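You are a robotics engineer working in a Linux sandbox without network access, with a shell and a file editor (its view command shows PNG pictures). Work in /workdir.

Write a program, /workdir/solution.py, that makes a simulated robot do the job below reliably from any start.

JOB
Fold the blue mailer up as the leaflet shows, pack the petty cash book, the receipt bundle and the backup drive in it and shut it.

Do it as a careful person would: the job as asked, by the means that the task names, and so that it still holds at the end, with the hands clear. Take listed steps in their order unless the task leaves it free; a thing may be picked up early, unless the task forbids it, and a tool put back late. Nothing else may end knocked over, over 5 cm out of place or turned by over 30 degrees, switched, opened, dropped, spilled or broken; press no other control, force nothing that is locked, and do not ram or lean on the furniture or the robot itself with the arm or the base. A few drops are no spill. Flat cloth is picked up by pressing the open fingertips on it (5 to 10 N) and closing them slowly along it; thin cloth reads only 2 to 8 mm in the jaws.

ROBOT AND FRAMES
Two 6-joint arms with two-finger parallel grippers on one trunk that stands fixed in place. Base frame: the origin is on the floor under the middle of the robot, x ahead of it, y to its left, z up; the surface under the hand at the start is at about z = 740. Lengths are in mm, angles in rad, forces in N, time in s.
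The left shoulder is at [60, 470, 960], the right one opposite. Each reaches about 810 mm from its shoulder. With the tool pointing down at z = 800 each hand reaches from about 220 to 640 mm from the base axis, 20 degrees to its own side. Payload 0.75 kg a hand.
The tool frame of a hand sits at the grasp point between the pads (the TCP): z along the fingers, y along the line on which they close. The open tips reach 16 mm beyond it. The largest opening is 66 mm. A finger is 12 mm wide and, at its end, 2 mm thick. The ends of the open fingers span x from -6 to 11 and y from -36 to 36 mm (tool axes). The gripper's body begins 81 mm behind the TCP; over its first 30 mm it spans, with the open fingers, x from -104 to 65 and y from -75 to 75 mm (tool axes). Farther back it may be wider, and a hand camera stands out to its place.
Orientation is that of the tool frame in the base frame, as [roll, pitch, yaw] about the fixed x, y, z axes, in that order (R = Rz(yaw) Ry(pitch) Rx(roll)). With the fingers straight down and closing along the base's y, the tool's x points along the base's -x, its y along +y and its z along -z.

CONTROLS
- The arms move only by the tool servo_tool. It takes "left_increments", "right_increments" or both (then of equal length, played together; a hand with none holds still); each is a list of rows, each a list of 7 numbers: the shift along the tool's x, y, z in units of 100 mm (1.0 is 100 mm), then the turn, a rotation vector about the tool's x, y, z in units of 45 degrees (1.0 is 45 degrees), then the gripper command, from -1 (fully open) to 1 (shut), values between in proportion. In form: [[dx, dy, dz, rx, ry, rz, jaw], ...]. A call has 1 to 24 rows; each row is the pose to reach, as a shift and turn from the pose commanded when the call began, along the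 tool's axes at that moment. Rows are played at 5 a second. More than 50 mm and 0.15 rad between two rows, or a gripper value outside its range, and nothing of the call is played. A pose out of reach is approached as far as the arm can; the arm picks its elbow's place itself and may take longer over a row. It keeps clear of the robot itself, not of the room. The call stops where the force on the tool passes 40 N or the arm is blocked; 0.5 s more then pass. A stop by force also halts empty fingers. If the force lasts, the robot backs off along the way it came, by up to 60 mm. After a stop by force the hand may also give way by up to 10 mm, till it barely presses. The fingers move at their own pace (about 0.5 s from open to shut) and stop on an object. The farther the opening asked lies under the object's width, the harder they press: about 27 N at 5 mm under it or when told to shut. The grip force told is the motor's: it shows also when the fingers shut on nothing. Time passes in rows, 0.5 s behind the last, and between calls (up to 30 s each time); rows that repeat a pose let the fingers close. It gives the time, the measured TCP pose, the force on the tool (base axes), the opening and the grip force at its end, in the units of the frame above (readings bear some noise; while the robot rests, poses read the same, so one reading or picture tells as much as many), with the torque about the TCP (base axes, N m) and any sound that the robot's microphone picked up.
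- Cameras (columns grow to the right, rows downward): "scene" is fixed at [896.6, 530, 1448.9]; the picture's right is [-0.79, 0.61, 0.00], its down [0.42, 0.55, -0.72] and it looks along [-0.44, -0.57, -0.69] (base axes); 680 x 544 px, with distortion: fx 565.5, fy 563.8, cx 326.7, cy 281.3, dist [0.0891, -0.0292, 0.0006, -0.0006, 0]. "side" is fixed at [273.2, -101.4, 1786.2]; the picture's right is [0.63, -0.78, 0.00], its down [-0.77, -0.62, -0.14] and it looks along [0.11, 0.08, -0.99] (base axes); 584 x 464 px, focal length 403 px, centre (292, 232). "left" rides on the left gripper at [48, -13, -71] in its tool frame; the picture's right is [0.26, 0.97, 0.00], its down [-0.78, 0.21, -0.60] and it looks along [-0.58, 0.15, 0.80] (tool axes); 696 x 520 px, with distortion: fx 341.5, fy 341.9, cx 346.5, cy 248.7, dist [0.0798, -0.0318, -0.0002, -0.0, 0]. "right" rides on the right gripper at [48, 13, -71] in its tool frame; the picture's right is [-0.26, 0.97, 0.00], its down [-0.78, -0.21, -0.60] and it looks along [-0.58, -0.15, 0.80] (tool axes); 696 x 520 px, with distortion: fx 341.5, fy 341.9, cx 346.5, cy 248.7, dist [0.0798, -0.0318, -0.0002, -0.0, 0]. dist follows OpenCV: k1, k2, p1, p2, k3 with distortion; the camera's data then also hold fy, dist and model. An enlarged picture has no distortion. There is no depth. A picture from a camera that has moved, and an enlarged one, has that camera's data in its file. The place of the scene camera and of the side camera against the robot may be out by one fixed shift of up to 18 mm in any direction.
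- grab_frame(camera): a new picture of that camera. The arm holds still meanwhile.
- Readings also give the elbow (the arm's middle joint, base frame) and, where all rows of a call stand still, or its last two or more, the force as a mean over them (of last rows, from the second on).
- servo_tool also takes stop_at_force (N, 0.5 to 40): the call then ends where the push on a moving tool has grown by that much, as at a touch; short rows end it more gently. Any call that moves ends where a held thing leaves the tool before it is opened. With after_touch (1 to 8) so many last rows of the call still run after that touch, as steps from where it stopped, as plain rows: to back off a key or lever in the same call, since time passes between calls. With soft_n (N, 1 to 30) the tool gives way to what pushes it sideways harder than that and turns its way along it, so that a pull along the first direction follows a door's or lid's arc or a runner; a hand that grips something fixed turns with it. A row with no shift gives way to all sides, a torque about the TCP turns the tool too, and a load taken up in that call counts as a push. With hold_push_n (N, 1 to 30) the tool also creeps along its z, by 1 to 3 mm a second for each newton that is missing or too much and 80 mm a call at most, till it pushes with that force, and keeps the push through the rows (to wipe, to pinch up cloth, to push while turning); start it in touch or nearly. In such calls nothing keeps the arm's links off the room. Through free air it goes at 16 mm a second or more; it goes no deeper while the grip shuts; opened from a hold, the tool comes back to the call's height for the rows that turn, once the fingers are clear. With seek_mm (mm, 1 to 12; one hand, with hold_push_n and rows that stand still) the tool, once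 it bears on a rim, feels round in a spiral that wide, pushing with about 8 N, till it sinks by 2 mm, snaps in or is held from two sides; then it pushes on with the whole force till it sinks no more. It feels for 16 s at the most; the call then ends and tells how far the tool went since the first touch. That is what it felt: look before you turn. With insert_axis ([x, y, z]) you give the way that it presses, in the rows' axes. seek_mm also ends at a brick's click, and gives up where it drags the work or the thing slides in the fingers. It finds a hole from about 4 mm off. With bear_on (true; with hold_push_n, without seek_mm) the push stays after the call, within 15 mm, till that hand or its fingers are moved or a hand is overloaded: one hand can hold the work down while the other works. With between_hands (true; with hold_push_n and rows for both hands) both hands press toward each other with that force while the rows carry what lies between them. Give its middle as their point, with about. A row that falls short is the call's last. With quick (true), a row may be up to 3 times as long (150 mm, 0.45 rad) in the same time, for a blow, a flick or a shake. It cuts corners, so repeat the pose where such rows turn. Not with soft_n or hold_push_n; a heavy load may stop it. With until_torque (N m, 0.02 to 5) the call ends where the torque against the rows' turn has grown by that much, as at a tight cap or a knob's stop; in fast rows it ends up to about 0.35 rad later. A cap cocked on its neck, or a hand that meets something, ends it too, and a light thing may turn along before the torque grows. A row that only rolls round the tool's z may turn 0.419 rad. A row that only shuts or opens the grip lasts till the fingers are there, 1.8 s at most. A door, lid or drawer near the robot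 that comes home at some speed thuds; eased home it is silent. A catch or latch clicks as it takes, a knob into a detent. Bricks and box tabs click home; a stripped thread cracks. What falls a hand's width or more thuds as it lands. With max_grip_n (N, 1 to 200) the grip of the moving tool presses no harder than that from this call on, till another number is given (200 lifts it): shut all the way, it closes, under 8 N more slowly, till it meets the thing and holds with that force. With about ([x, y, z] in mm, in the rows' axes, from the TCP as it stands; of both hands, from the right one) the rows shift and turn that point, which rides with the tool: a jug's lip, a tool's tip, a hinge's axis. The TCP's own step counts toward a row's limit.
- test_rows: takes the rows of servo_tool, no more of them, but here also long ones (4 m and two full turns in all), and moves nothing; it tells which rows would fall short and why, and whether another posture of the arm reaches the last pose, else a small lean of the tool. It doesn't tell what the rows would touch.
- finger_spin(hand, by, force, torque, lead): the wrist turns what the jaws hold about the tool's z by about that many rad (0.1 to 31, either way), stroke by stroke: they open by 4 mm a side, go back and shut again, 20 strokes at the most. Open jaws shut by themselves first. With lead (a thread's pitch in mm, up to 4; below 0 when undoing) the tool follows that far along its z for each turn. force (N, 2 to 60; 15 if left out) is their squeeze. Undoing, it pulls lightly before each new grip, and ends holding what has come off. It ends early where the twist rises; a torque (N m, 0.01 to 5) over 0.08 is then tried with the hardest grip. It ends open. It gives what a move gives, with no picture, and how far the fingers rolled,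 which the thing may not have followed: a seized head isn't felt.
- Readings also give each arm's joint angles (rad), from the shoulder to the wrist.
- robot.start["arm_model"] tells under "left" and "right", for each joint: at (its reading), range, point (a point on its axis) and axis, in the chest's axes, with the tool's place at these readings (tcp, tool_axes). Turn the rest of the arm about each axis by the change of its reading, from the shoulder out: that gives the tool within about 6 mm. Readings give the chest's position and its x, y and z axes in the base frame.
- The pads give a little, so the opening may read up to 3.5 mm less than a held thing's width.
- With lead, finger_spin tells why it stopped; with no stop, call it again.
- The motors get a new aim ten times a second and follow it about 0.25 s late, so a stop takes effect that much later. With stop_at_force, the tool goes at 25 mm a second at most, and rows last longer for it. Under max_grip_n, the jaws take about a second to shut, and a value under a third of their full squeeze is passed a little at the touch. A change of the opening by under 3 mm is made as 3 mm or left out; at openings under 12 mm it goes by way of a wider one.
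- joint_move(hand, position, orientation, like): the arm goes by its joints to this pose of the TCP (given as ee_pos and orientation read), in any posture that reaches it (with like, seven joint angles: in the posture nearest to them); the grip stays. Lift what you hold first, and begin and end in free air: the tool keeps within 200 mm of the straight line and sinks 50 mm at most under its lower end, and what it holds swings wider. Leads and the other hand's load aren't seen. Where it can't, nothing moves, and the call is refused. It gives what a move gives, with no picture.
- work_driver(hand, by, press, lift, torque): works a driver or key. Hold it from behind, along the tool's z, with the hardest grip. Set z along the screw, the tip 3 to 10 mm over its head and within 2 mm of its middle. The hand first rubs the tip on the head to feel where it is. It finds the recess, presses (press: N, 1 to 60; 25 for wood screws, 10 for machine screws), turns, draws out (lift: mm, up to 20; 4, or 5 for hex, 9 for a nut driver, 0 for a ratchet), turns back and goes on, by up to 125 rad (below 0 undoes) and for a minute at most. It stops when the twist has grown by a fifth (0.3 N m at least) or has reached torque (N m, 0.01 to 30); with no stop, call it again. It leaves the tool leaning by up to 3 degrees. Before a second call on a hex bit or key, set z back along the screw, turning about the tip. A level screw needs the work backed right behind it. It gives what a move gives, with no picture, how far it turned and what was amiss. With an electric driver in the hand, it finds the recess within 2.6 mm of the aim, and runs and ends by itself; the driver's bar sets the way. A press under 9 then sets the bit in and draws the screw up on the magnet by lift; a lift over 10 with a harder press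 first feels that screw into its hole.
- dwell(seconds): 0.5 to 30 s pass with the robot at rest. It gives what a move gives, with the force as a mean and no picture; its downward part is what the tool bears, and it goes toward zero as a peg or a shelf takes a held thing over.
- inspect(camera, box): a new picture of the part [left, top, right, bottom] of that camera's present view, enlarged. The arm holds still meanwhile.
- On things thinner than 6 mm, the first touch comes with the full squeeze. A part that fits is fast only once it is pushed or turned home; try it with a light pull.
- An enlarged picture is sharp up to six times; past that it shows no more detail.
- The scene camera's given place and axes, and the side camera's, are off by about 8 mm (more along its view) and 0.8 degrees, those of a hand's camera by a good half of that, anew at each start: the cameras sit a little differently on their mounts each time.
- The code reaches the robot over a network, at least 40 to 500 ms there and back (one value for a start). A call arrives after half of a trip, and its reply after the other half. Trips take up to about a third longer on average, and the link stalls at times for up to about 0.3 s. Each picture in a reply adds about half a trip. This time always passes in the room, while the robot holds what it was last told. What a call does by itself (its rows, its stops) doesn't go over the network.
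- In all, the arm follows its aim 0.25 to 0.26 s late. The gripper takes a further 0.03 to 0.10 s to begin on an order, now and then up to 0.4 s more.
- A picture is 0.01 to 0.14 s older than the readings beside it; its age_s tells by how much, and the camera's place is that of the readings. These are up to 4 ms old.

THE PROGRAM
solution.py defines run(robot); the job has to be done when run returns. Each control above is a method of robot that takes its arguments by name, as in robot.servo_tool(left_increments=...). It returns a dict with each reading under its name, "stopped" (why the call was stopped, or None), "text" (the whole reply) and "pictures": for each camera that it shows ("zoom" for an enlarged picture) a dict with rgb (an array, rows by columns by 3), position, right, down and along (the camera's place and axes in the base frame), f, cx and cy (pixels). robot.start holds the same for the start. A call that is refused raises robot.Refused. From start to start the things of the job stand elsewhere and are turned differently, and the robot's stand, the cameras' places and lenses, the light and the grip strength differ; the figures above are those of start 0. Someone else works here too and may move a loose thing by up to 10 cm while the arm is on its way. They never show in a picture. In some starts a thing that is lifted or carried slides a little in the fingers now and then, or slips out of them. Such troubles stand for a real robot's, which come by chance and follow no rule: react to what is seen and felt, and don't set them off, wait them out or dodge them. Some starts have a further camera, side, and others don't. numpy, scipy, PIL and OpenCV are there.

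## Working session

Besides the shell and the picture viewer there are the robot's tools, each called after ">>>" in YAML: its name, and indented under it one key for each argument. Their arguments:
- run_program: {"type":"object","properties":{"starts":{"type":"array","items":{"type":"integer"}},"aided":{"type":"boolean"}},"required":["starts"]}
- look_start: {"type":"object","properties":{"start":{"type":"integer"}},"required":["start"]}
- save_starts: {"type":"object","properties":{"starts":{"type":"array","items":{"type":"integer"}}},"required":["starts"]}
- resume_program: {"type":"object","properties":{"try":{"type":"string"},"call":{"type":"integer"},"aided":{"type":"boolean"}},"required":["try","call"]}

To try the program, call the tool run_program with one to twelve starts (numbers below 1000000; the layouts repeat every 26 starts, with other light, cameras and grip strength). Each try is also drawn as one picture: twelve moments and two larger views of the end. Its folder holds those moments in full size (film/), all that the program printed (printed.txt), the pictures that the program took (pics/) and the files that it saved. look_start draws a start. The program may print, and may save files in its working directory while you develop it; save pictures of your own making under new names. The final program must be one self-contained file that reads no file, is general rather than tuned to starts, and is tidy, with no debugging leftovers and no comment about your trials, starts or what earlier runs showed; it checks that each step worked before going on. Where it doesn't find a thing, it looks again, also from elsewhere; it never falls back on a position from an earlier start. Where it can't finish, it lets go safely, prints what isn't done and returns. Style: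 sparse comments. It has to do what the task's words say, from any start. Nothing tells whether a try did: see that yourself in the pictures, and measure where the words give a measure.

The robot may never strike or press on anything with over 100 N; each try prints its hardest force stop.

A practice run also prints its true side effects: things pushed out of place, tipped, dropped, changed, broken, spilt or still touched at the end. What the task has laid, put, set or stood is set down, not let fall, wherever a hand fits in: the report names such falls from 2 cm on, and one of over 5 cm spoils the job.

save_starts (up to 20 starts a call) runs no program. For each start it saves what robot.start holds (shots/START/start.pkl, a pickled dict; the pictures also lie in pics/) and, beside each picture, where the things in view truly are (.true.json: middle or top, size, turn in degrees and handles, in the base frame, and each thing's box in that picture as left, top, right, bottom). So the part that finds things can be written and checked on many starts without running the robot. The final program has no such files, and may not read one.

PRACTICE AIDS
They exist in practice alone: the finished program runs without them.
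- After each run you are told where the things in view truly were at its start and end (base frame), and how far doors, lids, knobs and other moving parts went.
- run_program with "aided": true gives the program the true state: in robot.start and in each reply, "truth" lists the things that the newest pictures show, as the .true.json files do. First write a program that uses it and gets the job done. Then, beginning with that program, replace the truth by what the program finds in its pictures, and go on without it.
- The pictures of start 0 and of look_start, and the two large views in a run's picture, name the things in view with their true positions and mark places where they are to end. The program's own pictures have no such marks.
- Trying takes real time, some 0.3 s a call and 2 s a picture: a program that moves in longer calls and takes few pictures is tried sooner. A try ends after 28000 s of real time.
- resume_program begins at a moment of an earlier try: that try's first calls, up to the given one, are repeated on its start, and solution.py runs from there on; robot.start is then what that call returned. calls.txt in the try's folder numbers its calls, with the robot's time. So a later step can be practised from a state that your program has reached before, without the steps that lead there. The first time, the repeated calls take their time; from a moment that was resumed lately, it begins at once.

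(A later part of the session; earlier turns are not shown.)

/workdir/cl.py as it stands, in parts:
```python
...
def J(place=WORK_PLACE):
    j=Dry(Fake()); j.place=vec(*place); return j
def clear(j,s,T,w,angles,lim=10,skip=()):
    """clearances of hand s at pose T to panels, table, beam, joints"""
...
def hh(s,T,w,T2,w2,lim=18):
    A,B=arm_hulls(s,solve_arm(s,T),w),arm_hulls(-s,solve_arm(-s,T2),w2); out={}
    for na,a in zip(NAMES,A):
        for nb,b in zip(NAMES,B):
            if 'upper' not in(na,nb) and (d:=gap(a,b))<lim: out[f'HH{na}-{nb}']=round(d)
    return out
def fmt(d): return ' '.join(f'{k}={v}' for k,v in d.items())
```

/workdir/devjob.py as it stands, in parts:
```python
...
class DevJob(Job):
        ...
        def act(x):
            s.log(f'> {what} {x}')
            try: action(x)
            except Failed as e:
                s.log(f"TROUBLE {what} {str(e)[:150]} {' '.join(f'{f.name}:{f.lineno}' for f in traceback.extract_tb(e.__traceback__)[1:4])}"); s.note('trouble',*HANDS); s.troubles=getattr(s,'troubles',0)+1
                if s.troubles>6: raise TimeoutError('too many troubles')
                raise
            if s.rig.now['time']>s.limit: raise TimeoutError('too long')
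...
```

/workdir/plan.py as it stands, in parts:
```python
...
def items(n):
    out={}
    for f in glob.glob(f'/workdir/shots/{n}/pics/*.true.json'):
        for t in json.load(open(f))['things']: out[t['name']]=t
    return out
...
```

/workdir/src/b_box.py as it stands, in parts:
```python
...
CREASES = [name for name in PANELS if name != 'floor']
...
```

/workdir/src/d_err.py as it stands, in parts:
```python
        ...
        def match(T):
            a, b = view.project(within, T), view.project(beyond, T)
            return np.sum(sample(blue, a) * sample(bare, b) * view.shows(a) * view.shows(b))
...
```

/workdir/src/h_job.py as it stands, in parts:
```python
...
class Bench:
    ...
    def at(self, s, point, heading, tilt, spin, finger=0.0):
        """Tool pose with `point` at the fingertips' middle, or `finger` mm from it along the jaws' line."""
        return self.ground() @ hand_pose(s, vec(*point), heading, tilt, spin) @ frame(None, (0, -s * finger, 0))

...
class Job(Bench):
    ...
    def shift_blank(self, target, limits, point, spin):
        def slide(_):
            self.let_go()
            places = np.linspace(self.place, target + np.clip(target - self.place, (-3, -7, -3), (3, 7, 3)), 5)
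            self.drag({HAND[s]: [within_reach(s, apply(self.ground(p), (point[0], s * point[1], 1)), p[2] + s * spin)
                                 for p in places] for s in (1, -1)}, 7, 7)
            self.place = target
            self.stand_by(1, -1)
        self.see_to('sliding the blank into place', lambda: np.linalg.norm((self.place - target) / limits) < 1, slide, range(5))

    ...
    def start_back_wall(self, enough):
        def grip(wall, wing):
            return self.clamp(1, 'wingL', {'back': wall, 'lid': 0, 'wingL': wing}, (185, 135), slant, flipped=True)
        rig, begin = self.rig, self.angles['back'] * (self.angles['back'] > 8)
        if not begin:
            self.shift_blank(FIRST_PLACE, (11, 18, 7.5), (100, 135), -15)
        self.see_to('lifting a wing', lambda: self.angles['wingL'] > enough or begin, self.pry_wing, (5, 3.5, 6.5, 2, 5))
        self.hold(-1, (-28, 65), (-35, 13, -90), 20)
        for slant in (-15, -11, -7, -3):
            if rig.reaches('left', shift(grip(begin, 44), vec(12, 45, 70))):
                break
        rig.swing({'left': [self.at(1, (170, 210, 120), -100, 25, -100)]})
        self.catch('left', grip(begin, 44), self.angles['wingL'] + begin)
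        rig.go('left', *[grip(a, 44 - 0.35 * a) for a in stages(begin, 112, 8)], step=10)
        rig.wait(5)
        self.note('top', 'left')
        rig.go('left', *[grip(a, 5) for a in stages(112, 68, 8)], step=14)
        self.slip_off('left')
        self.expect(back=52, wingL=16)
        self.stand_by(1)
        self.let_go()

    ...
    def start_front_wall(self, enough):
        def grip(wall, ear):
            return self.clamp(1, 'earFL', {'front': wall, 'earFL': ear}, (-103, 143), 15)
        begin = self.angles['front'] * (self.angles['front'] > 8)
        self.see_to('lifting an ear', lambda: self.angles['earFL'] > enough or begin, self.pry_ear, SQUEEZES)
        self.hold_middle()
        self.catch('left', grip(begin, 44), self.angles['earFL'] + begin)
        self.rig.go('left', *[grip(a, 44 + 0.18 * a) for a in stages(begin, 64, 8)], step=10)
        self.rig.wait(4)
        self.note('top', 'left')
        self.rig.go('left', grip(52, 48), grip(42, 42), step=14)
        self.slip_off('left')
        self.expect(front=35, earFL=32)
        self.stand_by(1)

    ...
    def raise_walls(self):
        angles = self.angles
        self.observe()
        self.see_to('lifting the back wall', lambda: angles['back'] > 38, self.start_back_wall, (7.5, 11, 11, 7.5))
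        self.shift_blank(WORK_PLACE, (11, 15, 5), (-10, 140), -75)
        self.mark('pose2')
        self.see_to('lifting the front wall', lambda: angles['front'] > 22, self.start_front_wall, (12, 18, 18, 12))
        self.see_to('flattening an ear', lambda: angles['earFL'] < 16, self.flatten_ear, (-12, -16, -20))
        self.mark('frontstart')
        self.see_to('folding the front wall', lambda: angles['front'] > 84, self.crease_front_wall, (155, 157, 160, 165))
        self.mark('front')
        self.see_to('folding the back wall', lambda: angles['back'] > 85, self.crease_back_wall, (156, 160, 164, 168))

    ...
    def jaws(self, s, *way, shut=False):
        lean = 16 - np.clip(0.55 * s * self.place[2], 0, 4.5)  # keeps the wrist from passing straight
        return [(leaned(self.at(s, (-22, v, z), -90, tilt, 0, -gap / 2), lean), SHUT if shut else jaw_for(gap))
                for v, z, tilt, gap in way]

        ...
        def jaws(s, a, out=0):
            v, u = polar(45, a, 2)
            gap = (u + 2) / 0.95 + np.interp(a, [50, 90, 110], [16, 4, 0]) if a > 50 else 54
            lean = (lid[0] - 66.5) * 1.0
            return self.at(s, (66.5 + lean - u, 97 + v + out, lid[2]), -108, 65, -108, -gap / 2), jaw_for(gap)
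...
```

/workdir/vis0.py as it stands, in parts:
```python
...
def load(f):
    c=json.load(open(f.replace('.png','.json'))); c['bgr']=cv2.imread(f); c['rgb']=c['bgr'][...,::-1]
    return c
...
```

```bash
cd /workdir && grep -n -i "stop" runs/051_start17/calls.txt | head -3; awk '$0 ~ /71[6-9]|72[01]/' runs/051_start17/calls.txt | head -20; cat > c8.py <<'E'
from cl import *
A={**dict.fromkeys(CREASES,90.),'lid':0,'tuck':0,'wingL':0,'wingR':0}
j=J()
for pt,ang in [((-12,55),(-90,10,-180)),((-12,62),(-90,10,-180)),((-12,68),(-90,8,-180)),((-12,60),(-90,6,-180)),((-12,55),(-90,14,-180))]:
    T=j.at(-1,(*pt,1),*ang); print(pt,ang,fmt(clear(j,-1,T,0,A,14,('floor',))))
    for tilt in (-8,-13):
        T2=j.jaws(1,(100.5,14+tilt/4,tilt,5.5-tilt))[0][0]; print('    ',tilt,fmt(hh(-1,T,0,T2,30,40)))
E
python3 c8.py
```

```text
489 716.4 s servo_tool
490 717.7 s servo_tool
491 717.8 s inspect
492 718.1 s inspect
493 718.3 s grab_frame
494 718.5 s grab_frame
495 719.7 s servo_tool
496 720.6 s servo_tool
497 720.7 s inspect
498 721.0 s inspect
499 721.3 s grab_frame
500 721.5 s grab_frame
(-12, 55) (-90, 10, -180) fA-TABLE=1 fA-earBR=12 fA-earFR=11 fA-topR=7 fA-innerR=7 fB-TABLE=1 rail-outerR=13 rail-topR=13 cam-earBR=13 cam-topR=9 cam-innerR=9 wrist-lid=11 wrist-tuck=11
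     -8 HHrail-rail=15 HHrail-wrist=31
     -13 HHrail-rail=8 HHrail-wrist=22
(-12, 62) (-90, 10, -180) fA-TABLE=1 fA-earBR=6 fA-earFR=5 fA-outerR=7 fA-topR=0 fA-innerR=0 fB-TABLE=1 cam-earBR=11 cam-outerR=9 cam-topR=9 cam-innerR=10 wrist-lid=11 wrist-tuck=11
     -8 HHrail-rail=22 HHrail-wrist=33
     -13 HHrail-rail=14 HHrail-wrist=29
(-12, 68) (-90, 8, -180) fA-TABLE=1 fA-earBR=2 fA-earFR=1 fA-outerR=4 fA-topR=-3 fA-innerR=-3 fB-TABLE=1 cam-earBR=13 cam-outerR=10 cam-topR=11 cam-innerR=12 wrist-lid=11 wrist-tuck=11
     -8 HHrail-rail=25 HHrail-wrist=35
     -13 HHrail-rail=16 HHrail-wrist=30
(-12, 60) (-90, 6, -180) fA-TABLE=1 fA-earBR=12 fA-earFR=11 fA-topR=8 fA-innerR=8 fB-TABLE=1 cam-earBR=13 cam-topR=12 cam-innerR=12 wrist-lid=12 wrist-tuck=12
     -8 HHrail-rail=13 HHrail-wrist=28 HHwrist-rail=38
     -13 HHrail-fB=40 HHrail-rail=6 HHrail-wrist=18 HHwrist-wrist=39
(-12, 55) (-90, 14, -180) fA-TABLE=1 fA-earBR=8 fA-earFR=6 fA-outerR=8 fA-topR=2 fA-innerR=2 fB-TABLE=1 rail-outerR=10 rail-topR=11 rail-innerR=12 cam-earBR=8 cam-outerR=10 cam-topR=6 cam-innerR=6 wrist-lid=11 wrist-tuck=12 wrist-wingR=13
     -8 HHrail-rail=20 HHrail-wrist=35
     -13 HHrail-rail=14 HHrail-wrist=30
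```

```bash
cd /workdir && for d in runs/051_start*; do echo "${d#runs/051_start} $(sed -n '1,/== 2/p' $d/trace.txt | grep '^>' | sed 's/> //; s/lifting the back wall/LB/; s/sliding the blank into place/S/; s/lifting a wing/W/; s/lifting the front wall/LF/; s/lifting an ear/E/; s/flattening an ear/FE/; s/folding the front wall/FF/; s/folding the back wall/FB/' | tr -d ' ' | tr '\n' ' ') drags=$(sed -n '1,/== 1/p' $d/trace.txt | grep -c items)"; done; grep -h VISERR runs/051_*/trace.txt | cut -c1-150; for n in 12 13 28; do sed -n '/== 8/,$p' runs/051_start$n/trace.txt | grep -v MARK | sed 's/ #[0-9]*//' | cut -c1-200; done
```

```text
11 LB7.5 S0 W5 S0 LF12 E2 FE-12 FF155 FB156  drags=3
12 LB7.5 S0 W5 W3.5 S0 LF12 E2 FE-12 FF155 FB156  drags=4
13 LB7.5 S0 S1 W5 W3.5 S0 LF12 E2 FE-12 FF155 FB156  drags=3
15 LB7.5 S0 W5 S0 LF12 E2 FE-12 FF155 FB156  drags=5
16 LB7.5 S0 W5 S0 LF12 E2 FE-12 FF155 FB156  drags=3
17 LB7.5 S0 W5 W3.5 S0 LF12 E2 FE-12 FF155 FB156  drags=3
19 LB7.5 S0 W5 S0 LF12 E2 FE-12 FF155 FB156  drags=3
26 LB7.5 S0 W5 S0 LF12 E2 FE-12 FF155 FB156  drags=4
28 LB7.5 S0 W5 S0 LF12 E2 FE-12 FF155 FB156  drags=3
29 LB7.5 S0 W5 S0 LF12 E2 FE-12 FF155 FB156  drags=3
39 LB7.5 S0 S1 W5 S0 LF12 E2 FE-12 FF155 FB156  drags=3
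41 LB7.5 S0 W5 S0 LF12 E2 FE-12 FF155 FB156  drags=3
360 obs [406 0 -2.8] front=89 earFR=-25 #25 e.innerR+12 e.outerR-6 VISERR 
749 obs [406 1 -1.7] earBR=85 outerR=52 topR=36 innerR=78 #54 pics8 e.innerR+73 e.outerR+42 e.earBR+8 VISERR 
== 8 folding the wings
> turning the wings 0
1034   wings [402 3 -0.8]  |l p[ 72 139 154] m[-1  2 -2] F[0 2 4] w2 |r p[  70 -138  154] m[ 0 -1 -2] F[-5 -3  0] w2
1045   wings held [404 3 -0.8] wingL=92 wingR=93 |l p[ 31  97 156] m[-1  1  0] F[-2  4  2] w2 |r p[ 31 -96 154] m[ 0  0 -2] F[-4 -6 -2] w2
1052 obs [404 3 -0.6] wingL=52 wingR=52
> folding the wings 157
1070   wings pinched [404 3 -0.2] wingL=157 wingR=157 |l p[ 63  54 148] m[ 1  1 -2] F[-6  3  0] w23 |r p[ 64 -55 147] m[ 2 -3 -3] F[-5 -4  2] w21
1078 obs [404 3 -0.2] wingL=93 wingR=93
== 9 shutting the lid
> folding the tuck flap 100
1090 obs [404 3 -0.1] 
1097   tuck gripped [404 3 -0.1]  |l p[ 67  51 246] m[0 1 0] F[0 1 7] w2
1107   tuck held [404 3 -0.5] tuck=100 |l p[ 24  48 192] m[-1 -2 -1] F[-4  2  2] w2 |r p[   2 -101   78] m[2 2 2] F[ 0  2 13] w64
1115 obs [404 3 -0.5] tuck=58
> shutting the lid 12
1130   tuck over [404 3 -0.4] lid=54 tuck=109 wingR=102 |l p[-29   3 116] m[-2 -2  3] F[-7  7  7] w50 |r p[   2 -101   78] m[2 2 2] F[ 2  2 12] w64
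1134   tuck in [404 3 -0.4] lid=64 wingR=109 |l p[-31   2  96] m[-1 -3 11] F[-5  2 14] w58 |r p[   3 -101   77] m[2 2 1] F[ 1  3 11] w64
1141   down [402 3 0.2] lid=80 tuck=98 wingR=113 innerR=96 |l p[-59   5  86] m[ 7  0 16] F[ 1  2 21] w64 |r p[   2 -101   77] m[2 2 1] F[ 2  2 11] w64
1148   pressed [402 3 0.2] topR=94 innerR=85 |l p[-60   6  84] m[ 6  1 14] F[ 3  1 25] w65
1153 obs [402 3 0.1] back=91 wingR=100 e.wingR-12 e.lid-2 e.tuck-5
> shutting the lid 16
1160   down [402 3 0.2] lid=89 tuck=91 wingR=93 |l p[-67   5  73] m[0 0 3] F[1 0 5] w64 |r p[   1 -100   76] m[1 2 0] F[ 0  2 12] w64
1168   pressed [402 3 0.2]  |l p[-67   6  69] m[-1  1 -1] F[ 0  0 15] w65
1173 obs [402 3 0.1]  e.wingR-7 e.lid-7
DONE t=1180 helped 0
== 8 folding the wings
> turning the wings 0
1148   wings [406 -2 -0.8]  |l p[ 70 138 152] m[-2  1 -3] F[-7  4 -1] w2 |r p[  71 -137  156] m[ 1 -1  1] F[-4 -4  2] w2
1159   wings held [405 -1 -0.8] wingL=92 wingR=92 |l p[ 31  98 155] m[ 0  2 -1] F[-3  7 -1] w2 |r p[ 32 -95 158] m[1 1 1] F[-3 -6  1] w2
1170 obs [404 -1 -0.8] wingL=53 wingR=53 e.lid+3
> folding the wings 157
1188   wings pinched [405 0 -0.9] wingL=156 wingR=157 |l p[ 63  55 148] m[ 1  2 -2] F[-5  4  2] w23 |r p[ 64 -54 147] m[ 2 -1 -2] F[-5 -4  0] w22
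1197 obs [405 -0 -1.6] wingL=93 wingR=93 e.lid+3
== 9 shutting the lid
> folding the tuck flap 100
1210 obs [405 -0 -1.6] 
1219   tuck gripped [405 -0 -1.6]  |l p[ 68  51 245] m[-1  1 -1] F[-4  4  2] w2
1232   tuck held [405 -0 -1.9] tuck=100 |l p[ 24  49 194] m[-1 -1  0] F[-3  3  3] w2 |r p[   3 -103   77] m[3 0 1] F[ 1 -1 14] w64
1241 obs [405 -0 -2.0] tuck=58
> shutting the lid 12
1258   tuck over [405 -0 -2.0] lid=56 tuck=108 |l p[-29   3 115] m[-2 -3  2] F[-2 -1  7] w50 |r p[   3 -104   77] m[3 1 1] F[ 0 -1 15] w64
1262   tuck in [405 -0 -2.0] lid=73 tuck=102 |l p[-34   2  87] m[-4 -3  1] F[-6  2  6] w58 |r p[   3 -104   77] m[3 1 1] F[ 0  0 15] w64
1270   down [405 -0 -1.9] lid=90 tuck=90 |l p[-66   5  72] m[1 0 3] F[ 2 -2  5] w64 |r p[   3 -104   78] m[3 1 2] F[ 0  0 15] w64
1279   pressed [405 -0 -1.9]  |l p[-67   6  70] m[0 1 0] F[ 3 -4 16] w64
1286 obs [405 -0 -2.0]  e.wingL-22
DONE t=1294 helped 0
== 8 folding the wings
> turning the wings 0
1017   wings [399 -1 -2.9]  |l p[ 74 139 153] m[ 2  2 -2] F[-2  2  5] w2 |r p[  70 -137  155] m[0 0 0] F[-4 -5  1] w2
1029   wings held [397 -2 -3.1] wingL=92 wingR=91 |l p[ 31  96 156] m[ 0  1 -1] F[-3  5 -1] w2 |r p[ 30 -96 156] m[-2 -1 -2] F[-4 -5  0] w2
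1038 obs [398 -2 -2.3] wingL=53 wingR=52 e.place[-2.6 -1.8 -0.1]
> folding the wings 157
1055   wings pinched [399 1 -4.1] wingL=157 wingR=156 |l p[ 65  55 147] m[ 1  2 -3] F[-4  4  2] w22 |r p[ 65 -56 148] m[ 1 -3 -2] F[-5 -4  0] w21
1064 obs [399 1 -4.4] wingL=93 wingR=93
== 9 shutting the lid
> folding the tuck flap 100
1078 obs [399 1 -4.3] 
1085   tuck gripped [399 1 -4.3]  |l p[ 68  51 243] m[ 1  1 -2] F[-3  3  3] w2
1098   tuck held [400 1 -4.8] tuck=100 |l p[ 25  49 195] m[ 0 -1  1] F[-4  4  5] w2 |r p[   2 -103   78] m[2 1 2] F[-1  1 17] w64
1108 obs [400 1 -4.8] tuck=58
> shutting the lid 12
1123   tuck over [400 1 -4.8] lid=58 tuck=114 |l p[-27   3 111] m[-1 -3 -2] F[-5  4  5] w51 |r p[   2 -102   78] m[2 1 2] F[ 0  1 17] w64
1128   tuck in [400 1 -4.8] lid=73 tuck=107 |l p[-33   3  87] m[-3 -3  1] F[-4  2  6] w57 |r p[   2 -102   78] m[2 1 2] F[ 0  1 17] w64
1135   down [400 1 -4.8] lid=90 tuck=90 |l p[-64   6  73] m[3 0 3] F[ 3 -2  4] w64 |r p[   2 -102   78] m[3 1 2] F[ 1  1 17] w64
1144   pressed [400 1 -4.8]  |l p[-65   6  71] m[2 1 1] F[ 4 -4 17] w65
1150 obs [400 1 -4.8] 
DONE t=1158 helped 0
```

```bash
cd /workdir && python3 - <<'E'
import glob,re,numpy as np,pickle
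for d in sorted(glob.glob('runs/05[01]_start*')):
    O=pickle.load(open(d+'/obs.pkl','rb')); out=[]; last={}
    T=open(d+'/trace.txt').read().split('\n'); prev=None; act=''
    for l in T:
        if l.startswith('>') or l.startswith('=='): act=l
        m=re.match(r'(\d+) .*?\[(-?\d+) (-?\d+) (-?[\d.]+)\]',l)
        if m and ' items' not in l and ' cal' not in l:
            p=np.array(m.groups()[1:],float)
            if prev is not None and 'sliding' not in act and (np.abs(p-prev)>(12,12,5)).any(): out.append(f'{m.group(1)}s{(p-prev).round().astype(int)}{act[:22]}')
            prev=p
    first=O[0]['place']; second=[o for o in O if o['kind']=='observe'][0]['place']
    if (np.abs(first-second)>(12,12,5)).any(): out.append(f'early{(second-first).round()}')
    # items after clearing
    late=False
    for o in O:
        if o['kind']=='observe': late=True
        for k,t in o['truth'].items():
            if k in('petty cash book','receipt bundle','backup drive'):
                c=np.array(t['centre'])
                if late and k in last and np.linalg.norm(c-last[k])>12 and abs(c[1])>130 and c[2]<750: out.append(f"{k[:5]}{(c-last[k]).round()}@{o['tag']}")
                last[k]=c
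    print(d[5:],*out)
E
```

```text
050_start11
050_start12 585s[9 6 5]> squaring the walls -
050_start14
050_start16 658s[-38  49 -30]> flattening a wing -1 663s[ 10 -15   8]> flattening a wing -1 689s[-24  75 -39]> flattening a wing -2 695s[  8 -39  19]> flattening a wing -2 770s[ -3  56 -28]> flattening a wing -1 776s[ -1 -12   6]> flattening a wing -1
050_start18 petty[-1. 18.  0.]@roll
050_start19 444s[32 -4 -5]> folding the front wa
050_start26 386s[32 -4 -4]> folding the front wa
050_start29 1008s[32 -3 -4]> folding the front wa
050_start34
050_start39 819s[-43  53 -34]> flattening a wing -1 827s[ 12 -23  14]> flattening a wing -1 861s[-31  71 -38]> flattening a wing -2 868s[ 10 -39  20]> flattening a wing -2 early[-13.   4.  -5.]
050_start41
050_start43 657s[-11  13   1]> flattening a wing -1 665s[-41  47 -31]> flattening a wing -1 670s[ 13 -20  12]> flattening a wing -1 694s[-31  71 -37]> flattening a wing -2 700s[ 11 -41  20]> flattening a wing -2 745s[ -8  62 -30]> flattening a wing -1 751s[  0 -23  11]> flattening a wing -1
051_start11 456s[-13   2   5]> folding the back wal
051_start12
051_start13
051_start15
051_start16
051_start17
051_start19
051_start26
051_start28 early[-18. -12.   5.]
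051_start29
051_start39 early[-13.   3.  -5.]
051_start41
```

```bash
cd /workdir; ls; wc -l src/*.py; cat mk.sh
```

```text
__pycache__
an1.py
an2.py
c1.py
c2.py
c3.py
c4.py
c5.py
c6.py
c7.py
c8.py
cal.pkl
cal1.py
cal2.py
cal3.py
chk.py
cl.py
corner.py
dev.py
devjob.py
devtail.py
dry.py
dump.py
e1.py
e10.py
e11.py
e12.py
e13.py
e14.py
e15.py
e16.py
e17.py
e18.py
e19.py
e2.py
e20.py
e21.py
e22.py
e3.py
e4.py
e5.py
e6.py
e7.py
e8.py
e9.py
ed1.py
ed2.py
foot.py
fr.py
fr2.py
fr3.py
fr4.py
fr5.py
geo.py
hull.py
it0.py
it1.py
it2.py
it3.py
it4.py
it5.py
ks.py
lg.py
lib0.py
locals.json
mk.sh
mont.py
ob.py
opt.py
pics
plan.py
poses.json
pr.py
runs
s1.py
s2.py
s3.py
s4.py
s5.py
s6.py
s7.py
s8.py
s9.py
shots
sim2d.py
sim3.py
solution.py
src
src_v1
src_v2
st.py
start0
t1.py
t2.py
t3.py
t4.py
t5.py
tint.py
tk.py
tk2.py
tk3.py
tmp
vis0.py
x_common.py
  141 src/a_core.py
   91 src/b_box.py
   88 src/c_view.py
  109 src/d_err.py
  261 src/e_rig.py
  189 src/f_track.py
   70 src/f_xitems.py
   59 src/g_cal.py
  799 src/h_job.py
   13 src/z_run.py
 1820 total
#!/bin/bash
cat src/[a-y]_*.py "$@" devtail.py > solution.py; python3 -m py_compile solution.py
```

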